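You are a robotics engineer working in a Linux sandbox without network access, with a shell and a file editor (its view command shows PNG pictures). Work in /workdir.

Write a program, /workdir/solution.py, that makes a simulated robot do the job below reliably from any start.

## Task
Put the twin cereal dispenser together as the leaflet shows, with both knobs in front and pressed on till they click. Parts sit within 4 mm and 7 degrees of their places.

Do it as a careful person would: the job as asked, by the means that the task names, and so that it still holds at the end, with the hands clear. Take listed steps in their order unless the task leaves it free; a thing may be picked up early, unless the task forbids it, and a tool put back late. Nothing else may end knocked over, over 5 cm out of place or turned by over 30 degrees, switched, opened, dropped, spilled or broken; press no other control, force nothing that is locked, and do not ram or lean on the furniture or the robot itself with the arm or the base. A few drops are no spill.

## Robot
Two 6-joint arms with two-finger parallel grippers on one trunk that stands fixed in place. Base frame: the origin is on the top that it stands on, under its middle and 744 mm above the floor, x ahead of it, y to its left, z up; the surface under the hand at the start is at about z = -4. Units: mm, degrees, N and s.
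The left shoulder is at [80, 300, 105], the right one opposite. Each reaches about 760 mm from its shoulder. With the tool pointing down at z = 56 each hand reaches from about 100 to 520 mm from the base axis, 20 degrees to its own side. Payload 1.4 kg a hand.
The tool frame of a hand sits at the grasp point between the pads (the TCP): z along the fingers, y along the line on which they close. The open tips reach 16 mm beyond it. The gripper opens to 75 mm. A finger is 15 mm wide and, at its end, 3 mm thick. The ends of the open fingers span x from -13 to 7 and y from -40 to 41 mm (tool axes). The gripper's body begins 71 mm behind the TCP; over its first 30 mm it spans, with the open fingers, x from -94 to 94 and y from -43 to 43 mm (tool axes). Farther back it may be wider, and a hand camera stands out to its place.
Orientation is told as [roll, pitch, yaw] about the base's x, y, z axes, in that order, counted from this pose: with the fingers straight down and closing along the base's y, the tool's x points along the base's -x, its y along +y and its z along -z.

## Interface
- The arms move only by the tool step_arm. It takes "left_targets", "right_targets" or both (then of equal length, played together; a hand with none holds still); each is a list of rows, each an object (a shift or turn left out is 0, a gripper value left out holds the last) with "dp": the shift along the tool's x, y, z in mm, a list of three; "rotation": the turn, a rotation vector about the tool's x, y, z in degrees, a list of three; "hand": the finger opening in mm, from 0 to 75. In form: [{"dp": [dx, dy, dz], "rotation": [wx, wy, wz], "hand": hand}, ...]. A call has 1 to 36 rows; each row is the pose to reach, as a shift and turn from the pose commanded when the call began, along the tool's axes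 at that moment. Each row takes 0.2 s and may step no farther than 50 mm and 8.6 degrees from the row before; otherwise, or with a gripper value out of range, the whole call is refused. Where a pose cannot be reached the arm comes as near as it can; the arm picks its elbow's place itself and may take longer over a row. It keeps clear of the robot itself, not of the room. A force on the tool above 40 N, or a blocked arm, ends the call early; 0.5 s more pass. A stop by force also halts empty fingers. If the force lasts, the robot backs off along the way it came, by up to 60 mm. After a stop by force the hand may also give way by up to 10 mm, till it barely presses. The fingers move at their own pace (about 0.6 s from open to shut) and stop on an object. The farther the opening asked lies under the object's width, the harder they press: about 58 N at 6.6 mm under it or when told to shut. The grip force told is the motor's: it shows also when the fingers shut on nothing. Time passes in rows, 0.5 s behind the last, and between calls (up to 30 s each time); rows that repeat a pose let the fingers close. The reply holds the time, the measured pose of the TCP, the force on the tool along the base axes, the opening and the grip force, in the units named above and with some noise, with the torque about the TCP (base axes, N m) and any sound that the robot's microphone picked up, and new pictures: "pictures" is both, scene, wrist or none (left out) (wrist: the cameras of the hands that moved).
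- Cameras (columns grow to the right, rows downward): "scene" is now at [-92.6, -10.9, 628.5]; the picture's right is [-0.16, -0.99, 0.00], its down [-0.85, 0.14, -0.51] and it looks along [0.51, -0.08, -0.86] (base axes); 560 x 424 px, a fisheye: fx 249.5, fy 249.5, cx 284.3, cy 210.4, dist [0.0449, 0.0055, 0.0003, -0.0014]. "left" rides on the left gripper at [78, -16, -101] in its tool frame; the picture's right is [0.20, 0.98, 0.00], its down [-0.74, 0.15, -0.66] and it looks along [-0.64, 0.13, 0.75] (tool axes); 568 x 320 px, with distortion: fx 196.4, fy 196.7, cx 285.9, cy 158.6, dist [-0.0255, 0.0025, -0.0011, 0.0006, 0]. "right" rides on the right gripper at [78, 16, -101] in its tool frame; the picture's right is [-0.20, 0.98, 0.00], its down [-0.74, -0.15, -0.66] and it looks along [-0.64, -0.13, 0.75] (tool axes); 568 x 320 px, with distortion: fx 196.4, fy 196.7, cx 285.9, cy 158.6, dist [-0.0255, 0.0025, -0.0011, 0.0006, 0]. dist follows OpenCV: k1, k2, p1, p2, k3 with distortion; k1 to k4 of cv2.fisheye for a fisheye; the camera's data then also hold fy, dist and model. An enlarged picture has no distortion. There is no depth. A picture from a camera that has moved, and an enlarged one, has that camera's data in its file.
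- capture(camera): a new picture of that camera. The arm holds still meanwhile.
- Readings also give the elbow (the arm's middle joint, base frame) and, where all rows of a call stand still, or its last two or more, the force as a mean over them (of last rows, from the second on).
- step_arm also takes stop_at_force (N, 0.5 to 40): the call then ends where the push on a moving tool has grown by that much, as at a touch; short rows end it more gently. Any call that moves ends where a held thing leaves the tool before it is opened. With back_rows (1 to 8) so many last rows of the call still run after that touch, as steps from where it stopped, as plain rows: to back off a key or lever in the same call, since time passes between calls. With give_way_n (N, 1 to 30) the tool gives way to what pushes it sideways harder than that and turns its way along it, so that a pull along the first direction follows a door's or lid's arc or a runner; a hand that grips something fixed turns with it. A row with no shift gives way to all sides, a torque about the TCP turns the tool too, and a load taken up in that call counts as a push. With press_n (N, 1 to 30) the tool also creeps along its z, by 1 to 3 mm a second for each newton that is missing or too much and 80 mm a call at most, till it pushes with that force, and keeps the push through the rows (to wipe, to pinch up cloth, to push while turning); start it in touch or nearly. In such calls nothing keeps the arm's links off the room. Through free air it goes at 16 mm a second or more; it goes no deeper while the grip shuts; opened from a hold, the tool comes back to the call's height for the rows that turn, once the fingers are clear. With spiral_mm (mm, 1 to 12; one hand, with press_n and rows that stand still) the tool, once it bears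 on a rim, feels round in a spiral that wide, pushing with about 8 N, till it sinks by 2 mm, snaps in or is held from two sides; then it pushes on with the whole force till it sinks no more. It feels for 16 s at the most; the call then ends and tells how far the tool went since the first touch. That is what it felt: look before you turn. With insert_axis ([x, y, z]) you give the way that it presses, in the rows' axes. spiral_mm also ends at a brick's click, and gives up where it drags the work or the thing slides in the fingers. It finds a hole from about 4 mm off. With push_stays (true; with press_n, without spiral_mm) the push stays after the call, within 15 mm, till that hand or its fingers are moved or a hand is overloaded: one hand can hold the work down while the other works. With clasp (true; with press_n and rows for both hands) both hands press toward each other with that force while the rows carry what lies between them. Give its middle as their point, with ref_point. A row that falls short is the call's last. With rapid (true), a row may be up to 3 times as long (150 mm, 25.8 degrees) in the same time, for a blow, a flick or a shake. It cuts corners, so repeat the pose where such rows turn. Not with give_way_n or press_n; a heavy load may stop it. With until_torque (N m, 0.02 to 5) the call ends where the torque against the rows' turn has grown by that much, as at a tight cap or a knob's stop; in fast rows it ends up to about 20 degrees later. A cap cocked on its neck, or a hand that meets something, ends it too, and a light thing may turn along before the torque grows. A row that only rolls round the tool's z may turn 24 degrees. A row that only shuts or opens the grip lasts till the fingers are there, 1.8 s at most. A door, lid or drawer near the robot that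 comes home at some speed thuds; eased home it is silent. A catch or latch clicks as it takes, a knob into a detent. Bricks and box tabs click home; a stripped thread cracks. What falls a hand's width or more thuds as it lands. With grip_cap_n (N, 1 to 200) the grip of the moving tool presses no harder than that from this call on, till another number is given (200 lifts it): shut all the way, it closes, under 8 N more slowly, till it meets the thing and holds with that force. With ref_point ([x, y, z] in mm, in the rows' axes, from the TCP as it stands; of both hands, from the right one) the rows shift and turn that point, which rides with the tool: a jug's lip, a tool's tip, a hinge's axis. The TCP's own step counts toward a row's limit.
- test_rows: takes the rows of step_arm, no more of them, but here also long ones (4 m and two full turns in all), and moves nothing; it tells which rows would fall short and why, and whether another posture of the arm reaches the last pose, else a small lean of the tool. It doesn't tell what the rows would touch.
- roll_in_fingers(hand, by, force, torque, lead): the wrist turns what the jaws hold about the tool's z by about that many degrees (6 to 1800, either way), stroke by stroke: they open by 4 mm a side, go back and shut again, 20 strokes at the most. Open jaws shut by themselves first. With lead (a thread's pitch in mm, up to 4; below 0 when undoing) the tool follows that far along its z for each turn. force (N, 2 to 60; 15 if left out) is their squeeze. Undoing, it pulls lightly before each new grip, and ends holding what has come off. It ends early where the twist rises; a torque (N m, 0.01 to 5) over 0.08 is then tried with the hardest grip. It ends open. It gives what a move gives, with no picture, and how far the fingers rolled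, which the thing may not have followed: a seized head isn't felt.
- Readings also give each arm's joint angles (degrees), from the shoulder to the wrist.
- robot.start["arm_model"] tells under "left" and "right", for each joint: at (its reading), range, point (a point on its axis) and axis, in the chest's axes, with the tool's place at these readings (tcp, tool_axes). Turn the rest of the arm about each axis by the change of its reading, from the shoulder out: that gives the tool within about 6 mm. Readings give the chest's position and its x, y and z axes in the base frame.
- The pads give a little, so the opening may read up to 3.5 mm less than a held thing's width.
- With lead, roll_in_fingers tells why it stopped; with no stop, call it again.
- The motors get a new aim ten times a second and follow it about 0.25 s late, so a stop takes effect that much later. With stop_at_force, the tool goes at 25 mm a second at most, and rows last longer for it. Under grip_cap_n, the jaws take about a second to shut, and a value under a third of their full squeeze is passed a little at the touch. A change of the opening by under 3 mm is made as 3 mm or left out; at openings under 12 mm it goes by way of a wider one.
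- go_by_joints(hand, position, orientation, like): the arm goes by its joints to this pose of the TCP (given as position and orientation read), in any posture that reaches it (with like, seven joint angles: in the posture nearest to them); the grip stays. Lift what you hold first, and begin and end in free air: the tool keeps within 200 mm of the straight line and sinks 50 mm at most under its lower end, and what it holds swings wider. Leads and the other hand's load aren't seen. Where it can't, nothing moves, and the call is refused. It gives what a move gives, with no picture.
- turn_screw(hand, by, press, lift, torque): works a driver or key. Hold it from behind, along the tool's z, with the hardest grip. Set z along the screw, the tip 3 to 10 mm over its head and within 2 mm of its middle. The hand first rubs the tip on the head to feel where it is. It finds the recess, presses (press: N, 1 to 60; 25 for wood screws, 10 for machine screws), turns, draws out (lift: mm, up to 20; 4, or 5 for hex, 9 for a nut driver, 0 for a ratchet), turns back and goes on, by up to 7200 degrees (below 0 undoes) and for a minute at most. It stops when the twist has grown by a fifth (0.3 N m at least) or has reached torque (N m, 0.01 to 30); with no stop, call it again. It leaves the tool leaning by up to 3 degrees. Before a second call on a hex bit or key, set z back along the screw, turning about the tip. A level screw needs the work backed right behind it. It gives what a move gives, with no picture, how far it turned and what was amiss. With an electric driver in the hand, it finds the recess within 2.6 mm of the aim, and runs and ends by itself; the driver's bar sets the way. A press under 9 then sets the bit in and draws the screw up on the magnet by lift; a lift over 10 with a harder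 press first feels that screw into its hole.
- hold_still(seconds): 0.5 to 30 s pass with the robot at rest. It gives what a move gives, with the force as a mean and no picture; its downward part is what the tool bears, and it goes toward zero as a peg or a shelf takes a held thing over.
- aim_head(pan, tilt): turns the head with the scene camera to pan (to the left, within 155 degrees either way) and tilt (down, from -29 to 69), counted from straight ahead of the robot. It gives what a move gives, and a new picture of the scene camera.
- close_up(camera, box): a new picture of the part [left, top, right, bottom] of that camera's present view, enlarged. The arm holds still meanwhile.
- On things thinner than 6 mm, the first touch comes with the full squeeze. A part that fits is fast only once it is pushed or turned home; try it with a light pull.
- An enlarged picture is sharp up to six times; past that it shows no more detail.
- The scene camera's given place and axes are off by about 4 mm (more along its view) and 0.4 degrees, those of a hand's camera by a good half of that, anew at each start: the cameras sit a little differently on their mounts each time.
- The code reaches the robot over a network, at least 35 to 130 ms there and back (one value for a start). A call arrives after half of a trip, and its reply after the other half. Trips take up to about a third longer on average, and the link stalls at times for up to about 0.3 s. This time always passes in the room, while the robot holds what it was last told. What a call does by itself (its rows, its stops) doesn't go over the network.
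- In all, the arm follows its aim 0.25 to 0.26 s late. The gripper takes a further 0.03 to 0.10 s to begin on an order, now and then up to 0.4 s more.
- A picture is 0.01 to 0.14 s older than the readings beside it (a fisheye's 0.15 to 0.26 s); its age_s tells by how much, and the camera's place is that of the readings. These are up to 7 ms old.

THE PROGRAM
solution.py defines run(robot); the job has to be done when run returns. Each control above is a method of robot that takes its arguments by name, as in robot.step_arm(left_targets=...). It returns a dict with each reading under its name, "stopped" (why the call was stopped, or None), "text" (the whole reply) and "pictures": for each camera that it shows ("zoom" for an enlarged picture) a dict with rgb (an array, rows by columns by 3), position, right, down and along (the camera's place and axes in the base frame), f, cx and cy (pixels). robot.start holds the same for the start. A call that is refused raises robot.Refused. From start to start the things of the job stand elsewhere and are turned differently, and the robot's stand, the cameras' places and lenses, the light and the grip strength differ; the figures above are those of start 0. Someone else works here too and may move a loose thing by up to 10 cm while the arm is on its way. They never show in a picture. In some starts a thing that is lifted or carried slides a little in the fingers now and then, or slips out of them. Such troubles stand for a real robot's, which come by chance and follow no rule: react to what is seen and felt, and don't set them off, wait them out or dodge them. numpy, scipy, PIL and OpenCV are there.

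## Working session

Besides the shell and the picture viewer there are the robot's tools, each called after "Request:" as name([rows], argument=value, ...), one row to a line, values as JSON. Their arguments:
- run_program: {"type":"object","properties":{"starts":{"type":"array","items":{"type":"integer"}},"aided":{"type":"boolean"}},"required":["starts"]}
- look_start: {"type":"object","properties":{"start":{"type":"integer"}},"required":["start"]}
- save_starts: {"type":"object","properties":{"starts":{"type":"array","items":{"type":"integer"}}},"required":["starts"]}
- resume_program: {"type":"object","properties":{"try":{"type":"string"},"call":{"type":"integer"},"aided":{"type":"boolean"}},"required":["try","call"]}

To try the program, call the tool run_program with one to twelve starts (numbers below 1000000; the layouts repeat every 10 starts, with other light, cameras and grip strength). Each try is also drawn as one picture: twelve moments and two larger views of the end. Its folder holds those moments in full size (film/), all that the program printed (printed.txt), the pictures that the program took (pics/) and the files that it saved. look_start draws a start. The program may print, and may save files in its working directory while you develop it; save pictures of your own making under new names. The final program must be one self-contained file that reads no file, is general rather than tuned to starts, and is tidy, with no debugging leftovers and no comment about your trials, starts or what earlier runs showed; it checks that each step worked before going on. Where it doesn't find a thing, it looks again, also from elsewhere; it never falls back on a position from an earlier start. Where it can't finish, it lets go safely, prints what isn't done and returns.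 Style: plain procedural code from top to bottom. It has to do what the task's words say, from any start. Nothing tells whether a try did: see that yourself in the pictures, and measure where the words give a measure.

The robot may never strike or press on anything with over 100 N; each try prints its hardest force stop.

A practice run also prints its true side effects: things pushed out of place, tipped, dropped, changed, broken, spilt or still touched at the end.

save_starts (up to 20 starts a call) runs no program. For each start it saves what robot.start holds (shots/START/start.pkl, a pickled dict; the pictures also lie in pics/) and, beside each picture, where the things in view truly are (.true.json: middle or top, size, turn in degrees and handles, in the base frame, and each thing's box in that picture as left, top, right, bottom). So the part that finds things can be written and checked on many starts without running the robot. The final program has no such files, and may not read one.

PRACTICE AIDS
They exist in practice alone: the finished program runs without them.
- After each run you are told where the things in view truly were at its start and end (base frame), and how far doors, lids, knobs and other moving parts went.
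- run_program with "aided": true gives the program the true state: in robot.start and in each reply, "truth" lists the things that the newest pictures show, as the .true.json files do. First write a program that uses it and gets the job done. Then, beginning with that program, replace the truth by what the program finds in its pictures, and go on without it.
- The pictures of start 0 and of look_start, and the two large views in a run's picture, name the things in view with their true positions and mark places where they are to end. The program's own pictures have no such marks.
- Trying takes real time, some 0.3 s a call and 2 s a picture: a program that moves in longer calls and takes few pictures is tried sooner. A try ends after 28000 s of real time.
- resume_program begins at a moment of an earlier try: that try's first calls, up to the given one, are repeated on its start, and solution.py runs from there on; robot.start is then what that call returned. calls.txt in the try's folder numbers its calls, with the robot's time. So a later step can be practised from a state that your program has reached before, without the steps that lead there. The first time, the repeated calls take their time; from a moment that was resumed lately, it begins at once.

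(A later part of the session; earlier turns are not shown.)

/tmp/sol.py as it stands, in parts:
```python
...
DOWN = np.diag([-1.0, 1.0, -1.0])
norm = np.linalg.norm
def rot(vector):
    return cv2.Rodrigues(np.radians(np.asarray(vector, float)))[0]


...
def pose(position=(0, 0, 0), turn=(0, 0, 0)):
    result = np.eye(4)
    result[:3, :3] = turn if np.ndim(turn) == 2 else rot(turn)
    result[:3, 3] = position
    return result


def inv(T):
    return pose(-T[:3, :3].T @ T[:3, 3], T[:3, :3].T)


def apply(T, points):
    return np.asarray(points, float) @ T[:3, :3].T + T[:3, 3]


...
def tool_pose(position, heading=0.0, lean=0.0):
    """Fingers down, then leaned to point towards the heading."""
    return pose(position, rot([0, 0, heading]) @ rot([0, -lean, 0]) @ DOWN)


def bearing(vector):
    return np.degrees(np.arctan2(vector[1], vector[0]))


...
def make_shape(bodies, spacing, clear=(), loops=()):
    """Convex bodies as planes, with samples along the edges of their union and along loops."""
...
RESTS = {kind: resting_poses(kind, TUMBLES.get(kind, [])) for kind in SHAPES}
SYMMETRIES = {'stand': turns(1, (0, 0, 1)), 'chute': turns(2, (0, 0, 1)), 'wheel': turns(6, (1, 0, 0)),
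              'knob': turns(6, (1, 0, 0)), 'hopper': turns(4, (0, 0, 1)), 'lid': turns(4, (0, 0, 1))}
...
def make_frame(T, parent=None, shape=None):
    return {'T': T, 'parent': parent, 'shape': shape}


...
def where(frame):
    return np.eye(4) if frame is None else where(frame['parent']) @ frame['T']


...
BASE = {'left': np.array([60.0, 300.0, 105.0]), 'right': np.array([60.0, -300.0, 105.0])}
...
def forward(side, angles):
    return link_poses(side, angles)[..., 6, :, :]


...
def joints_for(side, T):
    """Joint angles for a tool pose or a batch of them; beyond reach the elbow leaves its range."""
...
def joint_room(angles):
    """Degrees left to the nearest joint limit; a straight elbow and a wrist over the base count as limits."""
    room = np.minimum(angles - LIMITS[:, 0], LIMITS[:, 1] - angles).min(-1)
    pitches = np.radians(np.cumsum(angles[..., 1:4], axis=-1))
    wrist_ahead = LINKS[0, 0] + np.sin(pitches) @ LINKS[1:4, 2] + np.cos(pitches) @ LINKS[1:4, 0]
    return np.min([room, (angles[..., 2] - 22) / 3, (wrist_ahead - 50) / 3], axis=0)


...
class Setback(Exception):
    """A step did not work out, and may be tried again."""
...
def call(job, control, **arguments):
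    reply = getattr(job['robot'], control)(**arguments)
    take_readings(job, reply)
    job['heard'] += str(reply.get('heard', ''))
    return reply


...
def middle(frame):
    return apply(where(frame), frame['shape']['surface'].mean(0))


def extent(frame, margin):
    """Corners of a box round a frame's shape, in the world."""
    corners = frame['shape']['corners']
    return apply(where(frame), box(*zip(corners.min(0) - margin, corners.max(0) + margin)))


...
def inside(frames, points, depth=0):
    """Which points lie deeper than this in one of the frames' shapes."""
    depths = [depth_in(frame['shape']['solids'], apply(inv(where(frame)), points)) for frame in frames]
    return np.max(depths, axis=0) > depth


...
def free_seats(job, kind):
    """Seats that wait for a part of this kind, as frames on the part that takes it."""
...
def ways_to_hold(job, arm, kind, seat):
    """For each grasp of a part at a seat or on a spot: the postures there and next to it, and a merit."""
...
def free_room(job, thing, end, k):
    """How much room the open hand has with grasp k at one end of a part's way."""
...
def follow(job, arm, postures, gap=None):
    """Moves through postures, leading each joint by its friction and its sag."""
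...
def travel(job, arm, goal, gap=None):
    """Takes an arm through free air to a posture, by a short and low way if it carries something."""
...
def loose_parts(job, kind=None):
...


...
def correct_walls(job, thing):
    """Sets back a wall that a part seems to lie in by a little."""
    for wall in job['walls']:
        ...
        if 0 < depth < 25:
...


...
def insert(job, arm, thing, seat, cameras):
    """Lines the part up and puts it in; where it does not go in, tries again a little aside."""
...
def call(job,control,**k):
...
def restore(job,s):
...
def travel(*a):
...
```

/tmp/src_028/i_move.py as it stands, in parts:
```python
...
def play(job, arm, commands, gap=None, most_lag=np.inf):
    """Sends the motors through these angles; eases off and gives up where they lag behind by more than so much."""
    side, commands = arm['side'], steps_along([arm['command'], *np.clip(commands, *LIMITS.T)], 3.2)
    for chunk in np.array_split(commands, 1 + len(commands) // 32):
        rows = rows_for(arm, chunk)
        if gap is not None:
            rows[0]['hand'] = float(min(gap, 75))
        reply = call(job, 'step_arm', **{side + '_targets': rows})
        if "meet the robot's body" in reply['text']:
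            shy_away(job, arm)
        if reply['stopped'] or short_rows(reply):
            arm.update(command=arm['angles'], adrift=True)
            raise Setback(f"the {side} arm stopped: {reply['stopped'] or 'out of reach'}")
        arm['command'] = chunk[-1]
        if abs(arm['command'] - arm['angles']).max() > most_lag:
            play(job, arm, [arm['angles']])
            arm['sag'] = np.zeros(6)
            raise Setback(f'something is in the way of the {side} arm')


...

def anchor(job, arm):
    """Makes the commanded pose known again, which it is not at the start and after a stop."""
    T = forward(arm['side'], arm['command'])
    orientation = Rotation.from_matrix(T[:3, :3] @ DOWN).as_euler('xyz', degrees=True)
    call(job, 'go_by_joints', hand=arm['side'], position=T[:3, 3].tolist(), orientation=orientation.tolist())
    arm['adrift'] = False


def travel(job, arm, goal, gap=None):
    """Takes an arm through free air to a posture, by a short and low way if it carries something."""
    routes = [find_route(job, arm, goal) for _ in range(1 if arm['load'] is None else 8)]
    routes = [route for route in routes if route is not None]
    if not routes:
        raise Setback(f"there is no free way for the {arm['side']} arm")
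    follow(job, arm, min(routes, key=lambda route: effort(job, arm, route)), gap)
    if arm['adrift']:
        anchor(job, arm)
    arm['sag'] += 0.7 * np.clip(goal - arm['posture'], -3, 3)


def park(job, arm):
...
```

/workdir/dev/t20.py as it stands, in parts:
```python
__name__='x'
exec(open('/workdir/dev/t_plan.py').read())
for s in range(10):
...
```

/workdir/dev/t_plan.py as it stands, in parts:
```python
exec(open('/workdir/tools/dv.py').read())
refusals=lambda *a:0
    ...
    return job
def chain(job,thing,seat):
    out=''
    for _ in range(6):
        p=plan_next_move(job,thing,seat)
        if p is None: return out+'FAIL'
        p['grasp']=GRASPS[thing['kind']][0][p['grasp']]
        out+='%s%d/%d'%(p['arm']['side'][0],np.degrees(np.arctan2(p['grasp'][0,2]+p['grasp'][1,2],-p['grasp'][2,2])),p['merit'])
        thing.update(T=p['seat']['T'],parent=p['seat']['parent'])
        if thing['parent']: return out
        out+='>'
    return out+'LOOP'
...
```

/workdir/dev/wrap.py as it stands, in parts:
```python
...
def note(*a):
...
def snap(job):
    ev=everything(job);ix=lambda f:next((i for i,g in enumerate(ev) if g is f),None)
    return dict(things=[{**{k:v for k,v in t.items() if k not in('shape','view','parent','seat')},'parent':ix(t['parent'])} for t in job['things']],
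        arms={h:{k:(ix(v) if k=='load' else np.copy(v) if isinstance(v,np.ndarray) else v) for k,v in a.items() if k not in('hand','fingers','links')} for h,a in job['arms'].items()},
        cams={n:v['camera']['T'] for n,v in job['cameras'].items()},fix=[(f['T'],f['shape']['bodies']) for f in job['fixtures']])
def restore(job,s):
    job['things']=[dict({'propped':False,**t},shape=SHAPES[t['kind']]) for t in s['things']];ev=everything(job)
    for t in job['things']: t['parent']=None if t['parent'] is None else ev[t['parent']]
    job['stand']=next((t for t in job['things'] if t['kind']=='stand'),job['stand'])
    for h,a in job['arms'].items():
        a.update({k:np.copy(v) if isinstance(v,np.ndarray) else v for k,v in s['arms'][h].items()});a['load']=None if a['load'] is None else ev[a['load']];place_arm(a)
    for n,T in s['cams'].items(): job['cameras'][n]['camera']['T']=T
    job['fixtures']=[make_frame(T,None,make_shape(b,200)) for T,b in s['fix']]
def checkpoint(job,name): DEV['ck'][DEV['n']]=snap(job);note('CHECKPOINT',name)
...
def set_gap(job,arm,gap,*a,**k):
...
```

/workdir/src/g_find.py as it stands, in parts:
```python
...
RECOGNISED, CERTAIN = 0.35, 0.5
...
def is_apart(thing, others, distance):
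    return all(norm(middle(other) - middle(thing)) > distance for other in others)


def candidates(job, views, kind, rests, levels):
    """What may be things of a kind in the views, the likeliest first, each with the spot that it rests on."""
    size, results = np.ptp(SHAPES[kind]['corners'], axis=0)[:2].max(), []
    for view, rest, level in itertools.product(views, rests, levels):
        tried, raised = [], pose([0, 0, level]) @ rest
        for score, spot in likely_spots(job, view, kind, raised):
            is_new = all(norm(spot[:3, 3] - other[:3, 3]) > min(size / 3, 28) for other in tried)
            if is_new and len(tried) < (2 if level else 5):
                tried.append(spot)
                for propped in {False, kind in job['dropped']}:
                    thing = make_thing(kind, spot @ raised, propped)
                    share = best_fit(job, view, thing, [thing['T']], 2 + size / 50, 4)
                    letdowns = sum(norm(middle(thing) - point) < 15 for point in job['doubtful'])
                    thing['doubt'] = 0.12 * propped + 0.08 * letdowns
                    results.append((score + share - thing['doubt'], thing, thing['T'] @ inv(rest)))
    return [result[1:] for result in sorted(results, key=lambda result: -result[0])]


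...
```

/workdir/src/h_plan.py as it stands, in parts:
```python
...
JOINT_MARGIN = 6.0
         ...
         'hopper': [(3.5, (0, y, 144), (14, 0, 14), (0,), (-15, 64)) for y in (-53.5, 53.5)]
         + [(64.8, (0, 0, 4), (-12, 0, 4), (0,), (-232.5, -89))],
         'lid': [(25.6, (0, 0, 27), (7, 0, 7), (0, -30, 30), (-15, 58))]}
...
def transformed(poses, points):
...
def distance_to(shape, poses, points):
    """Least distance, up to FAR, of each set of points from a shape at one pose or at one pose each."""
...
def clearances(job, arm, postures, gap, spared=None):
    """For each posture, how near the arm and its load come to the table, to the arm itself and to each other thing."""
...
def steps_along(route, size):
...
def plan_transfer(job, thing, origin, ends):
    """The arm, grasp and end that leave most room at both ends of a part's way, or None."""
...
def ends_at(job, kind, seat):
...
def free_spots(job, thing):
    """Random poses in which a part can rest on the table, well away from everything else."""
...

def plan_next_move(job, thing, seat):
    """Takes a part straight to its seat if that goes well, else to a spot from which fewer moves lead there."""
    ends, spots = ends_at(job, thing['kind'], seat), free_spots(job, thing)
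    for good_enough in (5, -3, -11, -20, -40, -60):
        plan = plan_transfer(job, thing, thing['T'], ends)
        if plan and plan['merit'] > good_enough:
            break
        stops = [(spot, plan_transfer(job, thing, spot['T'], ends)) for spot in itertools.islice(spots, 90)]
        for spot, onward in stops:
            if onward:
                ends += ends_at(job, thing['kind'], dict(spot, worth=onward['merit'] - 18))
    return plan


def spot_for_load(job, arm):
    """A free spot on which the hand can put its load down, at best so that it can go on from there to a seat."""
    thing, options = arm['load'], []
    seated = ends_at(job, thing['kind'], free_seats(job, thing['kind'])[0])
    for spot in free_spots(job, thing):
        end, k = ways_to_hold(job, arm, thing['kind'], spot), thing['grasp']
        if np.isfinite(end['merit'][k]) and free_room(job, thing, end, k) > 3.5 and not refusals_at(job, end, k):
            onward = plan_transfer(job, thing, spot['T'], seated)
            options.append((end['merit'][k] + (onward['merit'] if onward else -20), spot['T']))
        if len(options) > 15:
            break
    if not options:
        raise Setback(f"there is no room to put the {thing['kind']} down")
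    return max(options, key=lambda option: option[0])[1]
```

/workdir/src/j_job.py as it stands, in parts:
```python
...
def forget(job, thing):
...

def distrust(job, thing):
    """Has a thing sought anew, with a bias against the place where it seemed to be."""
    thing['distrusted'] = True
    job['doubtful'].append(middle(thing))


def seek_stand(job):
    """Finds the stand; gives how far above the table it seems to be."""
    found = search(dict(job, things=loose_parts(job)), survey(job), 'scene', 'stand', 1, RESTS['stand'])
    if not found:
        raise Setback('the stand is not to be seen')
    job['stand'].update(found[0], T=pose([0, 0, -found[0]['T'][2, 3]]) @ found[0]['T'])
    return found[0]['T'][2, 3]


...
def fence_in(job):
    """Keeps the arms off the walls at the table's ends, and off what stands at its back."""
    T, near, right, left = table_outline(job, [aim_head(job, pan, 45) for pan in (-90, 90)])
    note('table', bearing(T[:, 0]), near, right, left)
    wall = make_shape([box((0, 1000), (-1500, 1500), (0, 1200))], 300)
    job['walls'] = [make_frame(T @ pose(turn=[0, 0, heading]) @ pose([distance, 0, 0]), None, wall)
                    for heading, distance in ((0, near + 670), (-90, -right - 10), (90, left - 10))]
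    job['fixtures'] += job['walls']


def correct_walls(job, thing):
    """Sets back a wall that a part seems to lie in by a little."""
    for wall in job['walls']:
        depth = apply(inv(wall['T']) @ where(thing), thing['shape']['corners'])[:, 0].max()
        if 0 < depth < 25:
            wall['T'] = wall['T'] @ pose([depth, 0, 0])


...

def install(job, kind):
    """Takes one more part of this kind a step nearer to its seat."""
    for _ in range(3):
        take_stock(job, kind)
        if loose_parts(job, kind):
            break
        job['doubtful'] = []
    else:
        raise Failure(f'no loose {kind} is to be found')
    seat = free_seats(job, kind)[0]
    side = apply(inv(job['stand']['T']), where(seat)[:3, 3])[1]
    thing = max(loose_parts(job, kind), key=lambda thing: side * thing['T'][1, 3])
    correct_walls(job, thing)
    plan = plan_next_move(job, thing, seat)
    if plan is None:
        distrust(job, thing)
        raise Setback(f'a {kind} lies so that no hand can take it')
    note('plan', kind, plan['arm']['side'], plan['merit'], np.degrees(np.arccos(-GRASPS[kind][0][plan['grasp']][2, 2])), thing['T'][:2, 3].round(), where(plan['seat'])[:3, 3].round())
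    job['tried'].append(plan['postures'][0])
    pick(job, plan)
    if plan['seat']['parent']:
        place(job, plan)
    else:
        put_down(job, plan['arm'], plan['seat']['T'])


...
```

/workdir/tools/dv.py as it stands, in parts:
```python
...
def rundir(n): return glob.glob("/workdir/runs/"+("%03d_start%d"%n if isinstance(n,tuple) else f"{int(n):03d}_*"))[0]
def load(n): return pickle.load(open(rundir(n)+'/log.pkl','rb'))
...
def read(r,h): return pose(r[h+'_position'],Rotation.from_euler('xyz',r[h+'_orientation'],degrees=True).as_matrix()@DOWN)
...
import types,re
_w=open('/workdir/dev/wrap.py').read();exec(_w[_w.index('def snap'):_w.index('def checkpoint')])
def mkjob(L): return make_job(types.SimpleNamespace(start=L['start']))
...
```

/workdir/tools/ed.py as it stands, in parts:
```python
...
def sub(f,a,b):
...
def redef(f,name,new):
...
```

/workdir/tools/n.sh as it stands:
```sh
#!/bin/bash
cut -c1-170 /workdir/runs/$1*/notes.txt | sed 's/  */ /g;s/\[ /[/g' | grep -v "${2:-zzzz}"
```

View /workdir/v/a.png

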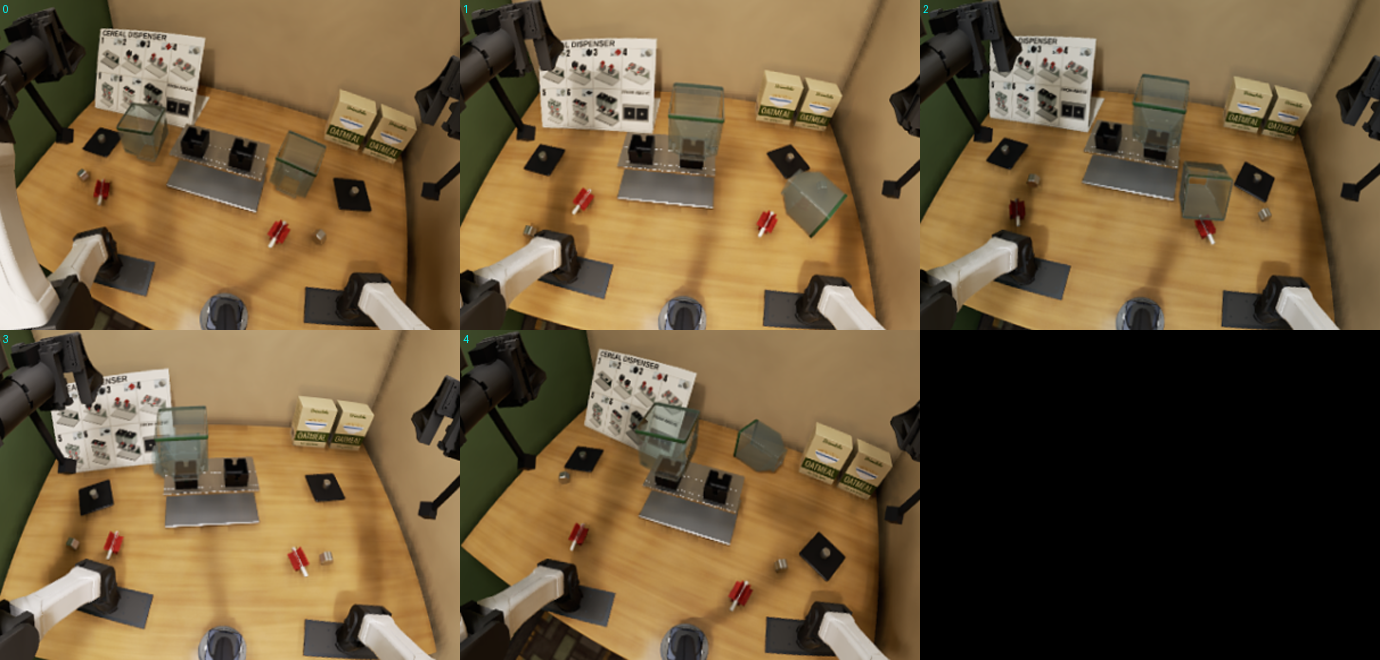

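```bash
cd /workdir; cat > dev/t24.py <<'E'
exec(open('tools/dv.py').read())
L=load((31,140))
for n,c,k,r,a in L['log']:
    if 352<n<366: print(n,c,len(k.get('left_targets',[])),'cmd',a['left']['command'].round(),'ang',a['left']['angles'].round(),r['left_wrist_force'])
E
python3 dev/t24.py | sed 's/  */ /g;s/\.00//g'; tools/n.sh 031_start141 | sed -n '/DROP/,$p' | awk '$3=="best_fit" && $4=="hopper" && $5>0.45' | head -4;  tools/n.sh 031_start148 | sed -n '/^266/,$p' | awk '$3=="best_fit" && $4=="hopper" && $5>0.45' | head -2; tools/n.sh 031_start145 | sed -n '/DROP/,$p' | awk '$3=="best_fit" && $4=="hopper" && $5>0.45' | head -12; tools/n.sh 031_start149 | sed -n '/^1052/,$p' | grep 'plan\|TRUE\|SETB' | cut -c1-80
```

```text
353 step_arm 5 cmd [-56 30 64 42 -26 -30] ang [-54 22 63 37 -25 -29] [0.4, -1.3, 0.8]
354 hold_still 0 cmd [-54 22 63 37 -25 -29] ang [-54 22 63 37 -25 -29] [0.4, -0.4, -0.4]
355 step_arm 2 cmd [-54 22 63 37 -25 -29] ang [-54 22 63 37 -25 -29] [0.0, -1.1, -0.3]
356 step_arm 6 cmd [-54 22 63 37 -25 -29] ang [-54 20 58 42 -25 -29] [0.3, -0.6, -1.0]
357 step_arm 22 cmd [-55 20 57 44 -26 -30] ang [-18 -22 77 47 -7 -13] [0.4, -0.3, 1.6]
358 step_arm 21 cmd [-19 -21 77 48 -9 -12] ang [ 24 -45 88 49 24 -2] [1.3, -0.9, 1.1]
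359 step_arm 6 cmd [ 11 -44 87 51 11 -1] ang [ 36 -45 90 48 36 -4] [-0.2, -0.3, 1.8]
360 hold_still 0 cmd [ 24 -45 88 49 24 -2] ang [ 36 -45 90 48 36 -3] [0.3, -0.9, 0.6]
361 step_arm 18 cmd [ 24 -45 88 49 24 -2] ang [ 23 -44 88 49 22 -3] [0.3, 0.8, 0.2]
362 step_arm 6 cmd [ 11 -42 85 51 10 -1] ang [ 33 -44 89 48 33 -4] [-0.3, 0.1, 1.7]
363 hold_still 0 cmd [ 23 -44 88 49 22 -3] ang [ 33 -44 89 48 33 -4] [0.1, -0.1, 0.5]
364 step_arm 16 cmd [ 23 -44 88 49 22 -3] ang [ 23 -43 87 49 22 -2] [-0.8, -0.3, -0.9]
365 step_arm 6 cmd [ 11 -42 85 51 10 -1] ang [ 34 -44 89 48 33 -3] [0.1, 0.2, 0.6]
324 427s best_fit hopper 0.73 [400. 321. 0.] 2 [0. 0. 1.]
332 427s best_fit hopper 0.61 [388. -256. 55.] -132 [-1. 0. 0.]
561 519s best_fit hopper 0.73 [400. 321. 0.] 2 [0. 0. 1.]
568 519s best_fit hopper 0.61 [388. -256. 55.] -132 [-1. 0. 0.]
285 447s best_fit hopper 0.57 [586. -239. 55.] 53 [-1. -0. 0.]
500 498s best_fit hopper 0.60 [586. -239. 55.] 53 [-1. 0. 0.]
274 349s best_fit hopper 0.67 [453. -135. 0.] 13 [0. 0. 1.]
282 349s best_fit hopper 0.46 [369. 464. 156.] 32 [-0. -0. -1.]
283 349s best_fit hopper 0.48 [501. 299. 55.] -77 [-1. -0. 0.]
284 349s best_fit hopper 0.57 [497. 298. 62.] -170 [-1. -0. -0.]
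438 392s best_fit hopper 0.67 [453. -135. 0.] 13 [0. 0. 1.]
446 392s best_fit hopper 0.46 [369. 464. 156.] 32 [-0. -0. -1.]
447 392s best_fit hopper 0.47 [501. 299. 55.] -77 [-1. -0. 0.]
448 392s best_fit hopper 0.57 [497. 298. 62.] -170 [-1. -0. -0.]
643 445s best_fit hopper 0.67 [453. -135. 0.] 13 [0. 0. 1.]
654 445s best_fit hopper 0.48 [501. 299. 55.] -77 [-1. -0. 0.]
750 618s best_fit hopper 0.51 [579. 409. 156.] -77 [0. 0. -1.]
1035 796s best_fit hopper 0.47 [506. 608. 150.] 17 [-0. 0. -1.]
1052 839s SETBACK the left arm stopped: dev drop
1058 850s TRUE ([354.0, 523.0, 51.0], -86.0)
1228 957s SETBACK a hopper lies so that no hand can take it
1441 1110s SETBACK a hopper lies so that no hand can take it
1579 1231s SETBACK a hopper lies so that no hand can take it
1769 1381s SETBACK a hopper lies so that no hand can take it
1898 1405s SETBACK a hopper lies so that no hand can take it
2023 1566s plan hopper left -0.47 47.50 [670. 415.] [381. 248. 149.]
2028 1597s SETBACK the left arm does not reach far enough
2033 1617s TRUE ([371.0, 518.0, 51.0], -128.0)
2181 1617s SETBACK a hopper lies so that no hand can take it
2372 1816s SETBACK a hopper lies so that no hand can take it
2583 1967s plan hopper left -17.47 130.00 [330. 463.] [227. 181. 55.]
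2610 2089s TRUE ([186.0, 115.0, 46.0], 60.0)
2691 2089s plan hopper left 0.32 62.50 [226. 177.] [381. 248. 149.]
```

```bash
cd /workdir; cat > dev/t28.py <<'E'
exec(open('tools/dv.py').read())
refusals=lambda *a:0
def scenes(count):
    rng=np.random.default_rng(0)
    for s in (220,221,222,223,225,226,227,249):
        L=load((25,s));job=mkjob(L)
        n=next(int(l.split()[0]) for l in open(rundir((25,s))+'/notes.txt') if 'CHECKPOINT hopper' in l)
        k=0
        while k<count:
            restore(job,L['ck'][n]);job['walls']=job['fixtures'][3:]
            th=loose_parts(job,'hopper')[k%2];c=th['T'][:3,3]+[*rng.normal(0,90,2),0]
            th['T']=pose(c,[0,0,rng.uniform(0,360)])@RESTS['hopper'][1];S=apply(th['T'],th['shape']['surface'])
            if inside([t for t in job['things'] if t is not th]+job['walls'][1:],S).any() or inside(job['walls'],S,40).any(): continue
            k+=1;correct_walls(job,th);yield s,job,th
def starts_ok(job,th):
    a=b=0
    for arm in job['arms'].values():
        for turn in SYMMETRIES['hopper']:
            e=ways_to_hold(job,arm,'hopper',make_frame(th['T']@turn));ks=np.flatnonzero(np.isfinite(e['merit']));a+=len(ks)
            b+=sum(free_room(job,th,e,k)>=3.5 for k in ks)
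    return a,b
if __name__=='__main__':
  tot=bad=0
  for s,job,th in scenes(12):
    a,b=starts_ok(job,th);tot+=1
    if not b:
        bad+=1;W=job['fixtures'];o=[]
        for drop in (W[3:4],W[4:],[job['stand']]+[t for t in job['things'] if t['parent']],loose_parts(job,'lid')):
            j=dict(job,fixtures=[f for f in W if not any(f is d for d in drop)],things=[f for f in job['things'] if not any(f is d for d in drop)]);o.append(starts_ok(j,th)[1])
        print(s,middle(th)[:2].round(),round(bearing(th['T'][:,2])),'reach',a,'w/o back,side,stand,lid',*o)
  print(bad,tot)
E
time python3 dev/t28.py | sed 's/  */ /g;s/\.00//g'
```

```text
220 [ 326 -205] -165 reach 54 w/o back,side,stand,lid 4 0 0 0
220 [ 571 245] -127 reach 114 w/o back,side,stand,lid 7 0 58 0
220 [ 283 -156] 21 reach 67 w/o back,side,stand,lid 0 0 6 0
220 [ 347 -126] -118 reach 42 w/o back,side,stand,lid 0 0 18 0
221 [ 443 -103] -26 reach 68 w/o back,side,stand,lid 0 0 41 0
221 [ 526 -115] 87 reach 70 w/o back,side,stand,lid 30 0 17 0
221 [ 408 347] -161 reach 34 w/o back,side,stand,lid 0 0 29 0
221 [ 185 434] 52 reach 109 w/o back,side,stand,lid 0 0 0 0
222 [ 396 -207] -61 reach 70 w/o back,side,stand,lid 0 0 19 0
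222 [ 509 265] -107 reach 76 w/o back,side,stand,lid 0 0 45 0
222 [ 540 340] -120 reach 96 w/o back,side,stand,lid 0 0 75 0
222 [ 633 253] -82 reach 30 w/o back,side,stand,lid 0 0 0 0
223 [258 -30] 176 reach 53 w/o back,side,stand,lid 0 0 1 0
223 [ 371 400] -149 reach 37 w/o back,side,stand,lid 0 0 0 0
223 [262 -81] -114 reach 41 w/o back,side,stand,lid 0 0 1 0
223 [ 51 -115] -89 reach 24 w/o back,side,stand,lid 0 0 0 0
225 [ 421 -111] -151 reach 24 w/o back,side,stand,lid 0 0 0 0
225 [ 459 343] 168 reach 4 w/o back,side,stand,lid 0 0 0 0
226 [ 423 -200] -142 reach 31 w/o back,side,stand,lid 0 0 0 0
226 [ 389 387] -178 reach 7 w/o back,side,stand,lid 0 0 0 0
226 [ 300 262] -14 reach 60 w/o back,side,stand,lid 0 0 3 0
227 [ 419 285] 156 reach 19 w/o back,side,stand,lid 0 0 0 0
227 [ 461 -243] 156 reach 48 w/o back,side,stand,lid 0 0 0 0
227 [ 502 -220] -168 reach 20 w/o back,side,stand,lid 0 0 0 0
227 [ 541 229] -148 reach 80 w/o back,side,stand,lid 0 0 66 0
249 [ 331 389] 67 reach 128 w/o back,side,stand,lid 0 0 27 0
249 [ 472 494] -70 reach 20 w/o back,side,stand,lid 2 0 6 0
249 [240 -36] -143 reach 26 w/o back,side,stand,lid 0 0 1 0
249 [ 378 425] 55 reach 104 w/o back,side,stand,lid 0 0 30 0
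249 [ 509 426] -101 reach 41 w/o back,side,stand,lid 3 0 21 0
30 96
real	0m59.047s
user	0m57.662s
sys	0m0.268s
```

```bash
cd /workdir; cat > /tmp/e.py <<'E'
import sys;sys.path.insert(0,'/workdir/tools')
from ed import *
h='h_plan.py';i='i_move.py';g='g_find.py'
sub(h,"""         + [(64.8, (0, 0, 4)""","""         + [(3.4, (0, y, 144), (0, 0, 6), (0,), (-32.5, -16)) for y in (-53.5, 53.5)]
         + [(64.8, (0, 0, 4)""")
sub(i,"""            play(job, arm, [arm['angles']])
            arm['sag'] = np.zeros(6)
""","""            if arm['adrift']:
                anchor(job, arm, arm['angles'])
            play(job, arm, [arm['angles']])
            arm['sag'] = np.zeros(6)
""")
redef(i,'anchor','''def anchor(job, arm, command):
    """Makes the commanded pose known again, which it is not at the start and after a stop."""
    T = forward(arm['side'], command)
    orientation = Rotation.from_matrix(T[:3, :3] @ DOWN).as_euler('xyz', degrees=True)
    call(job, 'go_by_joints', hand=arm['side'], position=T[:3, 3].tolist(), orientation=orientation.tolist())
    arm.update(command=command, adrift=False)
''')
sub(i,"        anchor(job, arm)\n","        anchor(job, arm, arm['command'])\n")
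sub(g,"0.08 * letdowns","0.08 * min(letdowns, 2)")
sub(g,"norm(middle(other) - middle(thing)) > distance","norm((middle(other) - middle(thing)) * [1, 1, 0.5]) > distance")
E
python3 /tmp/e.py; python3 dev/t28.py | sed 's/  */ /g;s/\.00//g;s/w.o back,side,stand,lid//'
```

```text
220 [ 326 -205] -165 reach 61  4 5 0 0
220 [ 571 245] -127 reach 148  7 0 74 0
220 [ 283 -156] 21 reach 67  0 0 6 0
221 [ 443 -103] -26 reach 68  0 0 41 0
221 [ 526 -115] 87 reach 82  30 0 26 0
221 [ 185 434] 52 reach 109  0 0 0 0
222 [ 396 -207] -61 reach 70  0 0 19 0
222 [ 509 265] -107 reach 94  0 0 54 0
222 [ 540 340] -120 reach 115  0 0 87 0
222 [ 633 253] -82 reach 36  0 0 0 0
223 [258 -30] 176 reach 71  0 0 1 0
223 [ 51 -115] -89 reach 24  0 0 0 0
226 [ 300 262] -14 reach 60  0 0 3 0
227 [ 541 229] -148 reach 114  0 0 83 0
249 [ 331 389] 67 reach 128  0 0 27 0
249 [ 472 494] -70 reach 20  2 0 6 0
249 [240 -36] -143 reach 34  0 3 1 0
249 [ 378 425] 55 reach 104  0 0 30 0
249 [ 509 426] -101 reach 51  4 0 26 0
19 96
```

```bash
cd /workdir; cat > dev/t29.py <<'E'
__name__='x';exec(open('dev/t28.py').read())
s=open('dev/t_plan.py').read();exec(s[s.index('def chain'):s.index('if __name__')])
for s,p,h in((141,(388,-256),-132),(148,(586,-239),53),(145,(501,299),-77),(149,(330,463),None),(147,(491,-33),None)):
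    L=load((31,s));job=mkjob(L)
    n=[n for n in sorted(L['ck']) if any(t['kind']=='hopper' and norm(t['T'][:2,3]-p)<8 for t in L['ck'][n]['things'])]
    if not n: print(s,'none');continue
    restore(job,L['ck'][n[0]]);job['walls']=job['fixtures'][3:];th=min(loose_parts(job,'hopper'),key=lambda t:norm(t['T'][:2,3]-p))
    print(s,n,middle(th).round(),round(bearing(th['T'][:,2])),starts_ok(job,th),chain(job,th,free_seats(job,'hopper')[0]),flush=True)
for s,job,th in scenes(2):
    a,b=starts_ok(job,th);t0=time.time()
    if b: print(s,b,chain(job,th,free_seats(job,'hopper')[0]),'%ds'%(time.time()-t0),end=' | ',flush=True)
E
timeout 560 python3 dev/t29.py | sed -u 's/  */ /g;s/\.00//g'
```

```text
141 [558, 787, 1003, 1219, 3270, 3522, 3819, 4062] [ 334 -315 55] -132 (77, np.int64(4)) FAIL
148 [486, 666, 839, 1056, 1242, 1414, 1573, 1772, 1902, 2051, 2194, 2376, 2580, 2739] [ 634 -175 55] 53 (46, np.int64(0)) FAIL
145 [435, 640] [ 520 221 55] -77 (75, np.int64(0)) FAIL
149 [2182] [ 379 518 61] 52 (8, np.int64(8)) l127/-16>l62/4>l45/13
147 [421, 488, 564, 705] [ 505 46 55] 84 (73, np.int64(0)) FAIL
220 3 l155/-41>l127/-19>l59/-6 73s | 220 47 l155/-3>r59/7 14s | 221 10 r135/-43>r127/-16>r62/2>r52/11 43s | 221 48 r25/5>r52/11 3s | 222 14 l130/-32>r145/-21>l45/4>l47/9 46s | 223 19 l55/11 0s | 223 44 r135/-12>r147/1>l42/11 26s | 226 6 l-32/-18>l37/-8>r62/6 30s | 226 13 r145/-21>l132/-10>r62/7 37s | 227 9 FAIL 30s | 227 6 FAIL 24s | 249 39 r137/-13>l62/0 29s | 
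```

```bash
cd /workdir; cat > /tmp/e.py <<'E'
import sys;sys.path.insert(0,'/workdir/tools')
from ed import *
h='h_plan.py';j='j_job.py';g='g_find.py'
redef(h,'plan_next_move','''def plan_next_move(job, thing, seat):
    """Takes a part straight to its seat if that goes well, else to a spot from which fewer moves lead there, or any."""
    ends, spots = ends_at(job, thing['kind'], seat), free_spots(job, thing)
    for good_enough in (5, -3, -11, -20, -40, -60):
        plan = plan_transfer(job, thing, thing['T'], ends)
        if plan and plan['merit'] > good_enough:
            return plan
        stops = [(spot, plan_transfer(job, thing, spot['T'], ends)) for spot in itertools.islice(spots, 90)]
        for spot, onward in stops:
            if onward:
                ends += ends_at(job, thing['kind'], dict(spot, worth=onward['merit'] - 18))
    for spot in spots:
        ends += ends_at(job, thing['kind'], dict(spot, worth=-80))
    return plan_transfer(job, thing, thing['T'], ends)


def plan_shove(job, thing):
    """An arm and the postures with which its shut fingers push a part some way into free room, or None."""
    surface, best = apply(thing['T'], thing['shape']['surface']), (-np.inf, None)
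    others = [frame for frame in job['things'] + job['fixtures'] if frame is not thing]
    for arm, _ in itertools.product(job['arms'].values(), range(500)):
        heading, aside, lean = job['dice'].uniform((-180, -70, -20), (180, 70, 60))
        way, aim = rot([0, 0, heading])[:, 0], (middle(thing) + 2 * job['dice'].choice(surface)) / 3
        tool = tool_pose(aim, bearing(aim - BASE[arm['side']]) + aside, lean) @ pose([0, 0, -15])
        tools = np.array([pose(distance * way) @ tool for distance in range(-180, 80, 10)])
        gaps = distance_to(thing['shape'], thing['T'], transformed(tools, arm['fingers'][0]['shape']['surface']))
        touch = np.argmax(gaps < 0)
        postures = joints_for(arm['side'], tools[touch - 3:touch + 7])
        if touch < 3 or joint_room(postures).min() < JOINT_MARGIN or abs(postures[:, 4]).max() > 70:
            continue
        if min(clearances(job, arm, postures, 0, thing).min(), clearances(job, arm, postures[0], 0).min()) < 14:
            continue
        shifted = surface + np.outer((0, 20, 40, 60), way)[:, None]
        room = np.array([distance_to(other['shape'], where(other), shifted) for other in others])
        merit = room[:, -1].sum() - 0.3 * abs(shifted[-1, :, 0].mean() - 300)
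        if merit > best[0] and (room > np.minimum(room[:, :1] - 2, 15)).all():
            best = best if refusals(job, arm, postures[[0, -1]]) else (merit, (arm, postures))
    return best[1]
''')
sub(j,'''    job['walls'] = [make_frame(T @ pose(turn=[0, 0, heading]) @ pose([distance, 0, 0]), None, wall)
                    for heading, distance in ((0, near + 670), (-90, -right - 10), (90, left - 10))]
''','''    job['walls'] = [make_frame(np.eye(4), make_frame(T @ pose(turn=[0, 0, heading]) @ pose([distance, 0, 0])), wall)
                    for heading, distance in ((0, near + 670), (-90, -right - 10), (90, left - 10))]
''')
redef(j,'correct_walls','''def correct_walls(job, thing):
    """Sets the walls back by a little where a part seems to lie in them."""
    for wall, most in zip(job['walls'], (50, 25, 25)):
        depth = apply(inv(where(wall['parent'])) @ where(thing), thing['shape']['corners'])[:, 0].max()
        wall['T'] = pose([np.clip(depth, 0, most) if is_certain(thing) or depth < 25 else 0, 0, 0])
''')
sub(j,'''def seek_stand(job):''','''def is_certain(thing):
    return thing['share'] + thing['doubt'] > CERTAIN


def seek_stand(job):''')
sub(j,'''def install(job, kind):''','''def shove(job, thing):
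    """Pushes a part that lies on the table into free room, if a hand can."""
    plan = is_certain(thing) and extent(thing, 0)[:, 2].min() < 20 and plan_shove(job, thing)
    note('shove', bool(plan), middle(thing).round())
    if plan:
        arm, postures = plan
        set_gap(job, arm, 0)
        travel(job, arm, postures[0])
        forget(job, thing)
        follow(job, arm, steps_along([*postures, *postures[:-5:-1]], 1.5))


def install(job, kind):''')
sub(j,'''        distrust(job, thing)
        raise Setback(f'a {kind} lies so''','''        distrust(job, thing)
        shove(job, thing)
        raise Setback(f'a {kind} lay so''')
sub(j,"lay so that no hand can take it","lay so that no hand could take it")
s=open('/workdir/dev/wrap.py').read()
s=s.replace("fix=[(f['T'],f['shape']['bodies'])","fix=[(where(f['parent']) if f['parent'] else f['T'],f['shape']['bodies'])")
s=s.replace("job['fixtures']=[make_frame(T,None,make_shape(b,200)) for T,b in s['fix']]","job['fixtures']=[make_frame(np.eye(4),make_frame(T),make_shape(b,200)) for T,b in s['fix']];job['walls']=job['fixtures'][3:]")
open('/workdir/dev/wrap.py','w').write(s)
E
python3 /tmp/e.py; cat > dev/t29.py <<'E'
__name__='x';exec(open('dev/t28.py').read())
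def show(s,job,th):
    o=[]
    for k in range(3):
        correct_walls(job,th);b=starts_ok(job,th)[1];o.append(int(b))
        if b: break
        p=plan_shove(job,th)
        if not p: o.append('none');break
        d=np.diff(forward(p[0]['side'],p[1][[3,-1]])[:,:3,3],axis=0)[0];o.append(p[0]['side'][0]+str(round(bearing(d))));th['T']=pose(d)@th['T']
    if len(o)>1 or s<200: print(s,*o,end=' | ',flush=True)
for s,n,p in((141,558,(388,-256)),(148,486,(586,-239)),(145,640,(501,299)),(147,421,(491,-33))):
    L=load((31,s));job=mkjob(L);restore(job,L['ck'][n]);show(s,job,min(loose_parts(job,'hopper'),key=lambda t:norm(t['T'][:2,3]-p)))
for s,job,th in scenes(12): show(s,job,th)
E
time timeout 560 python3 dev/t29.py
```

```text
141 4 | 148 0 none | 145 0 none | 147 0 r76 0 none | 220 0 r129 13 | 220 0 none | 220 0 r-74 0 r136 0 r-44 | 221 0 r6 0 none | 221 0 none | 221 0 l-41 0 l-30 29 | 222 0 r-1 1 | 222 0 l3 0 l-78 0 l-87 | 222 0 l-142 0 l149 0 l175 | 222 0 l-119 0 l-118 13 | 223 0 r147 0 r90 0 r84 | 223 0 none | 226 0 l89 0 l89 26 | 227 0 none | 249 0 l148 30 | 249 0 l-100 7 | 249 0 r-118 4 | 249 0 l9 0 none | 249 0 none | 
real	4m16.029s
user	7m40.569s
sys	0m0.408s
```

```bash
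cd /workdir; ls; wc -l src/*; cat tools/final.py; cat tools/mk.sh; cat dev/m6.py
```

```text
dev
pics
runs
shots
solution.py
src
start0
tools
v
   64 src/a_geom.py
   72 src/b_shapes.py
   68 src/c_parts.py
  184 src/d_fit.py
  103 src/e_arm.py
  146 src/f_robot.py
  222 src/g_find.py
  284 src/h_plan.py
  178 src/i_move.py
  441 src/j_job.py
 1762 total
import glob,re
s='\n\n\n'.join(open(f).read().strip('\n') for f in sorted(glob.glob('/workdir/src/*.py')))+'\n'
s=''.join(l for l in s.splitlines(True) if not re.match(r'\s*(note|checkpoint|vs_truth)\(',l))
exec(compile(s,'solution.py','exec'),{})
open('/workdir/dev/final.py','w').write(s)
#!/bin/bash
# mk.sh main.py [rundir call]
cd /workdir; cat src/*.py > /tmp/sol.py
grep -q '^def run(' /tmp/sol.py && echo "final_run=run" >> /tmp/sol.py
cat dev/wrap.py >> /tmp/sol.py
if [ -n "$2" ]; then python3 -c "
import pickle,base64
L=pickle.load(open('runs/$2/log.pkl','rb'))
print('STATE,CAMS=pickle.loads(base64.b64decode(%r))'%base64.b64encode(pickle.dumps((L['ck'][$3],{n:dict(p,rgb=None,size=p['rgb'].shape[:2]) for n,p in L['start']['pictures'].items()}))))" >> /tmp/sol.py; fi
cat $1 >> /tmp/sol.py; python3 -c "exec(open('/tmp/sol.py').read())" && cp /tmp/sol.py solution.py
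def dev_run(robot):
    job=resume(robot);job['walls']=job['fixtures'][3:];job['dropped']=[next(k for k in SEATS if free_seats(job,k))]
    for kind in SEATS:
        if free_seats(job,kind): assemble(job,kind)
    park_both(job)
```

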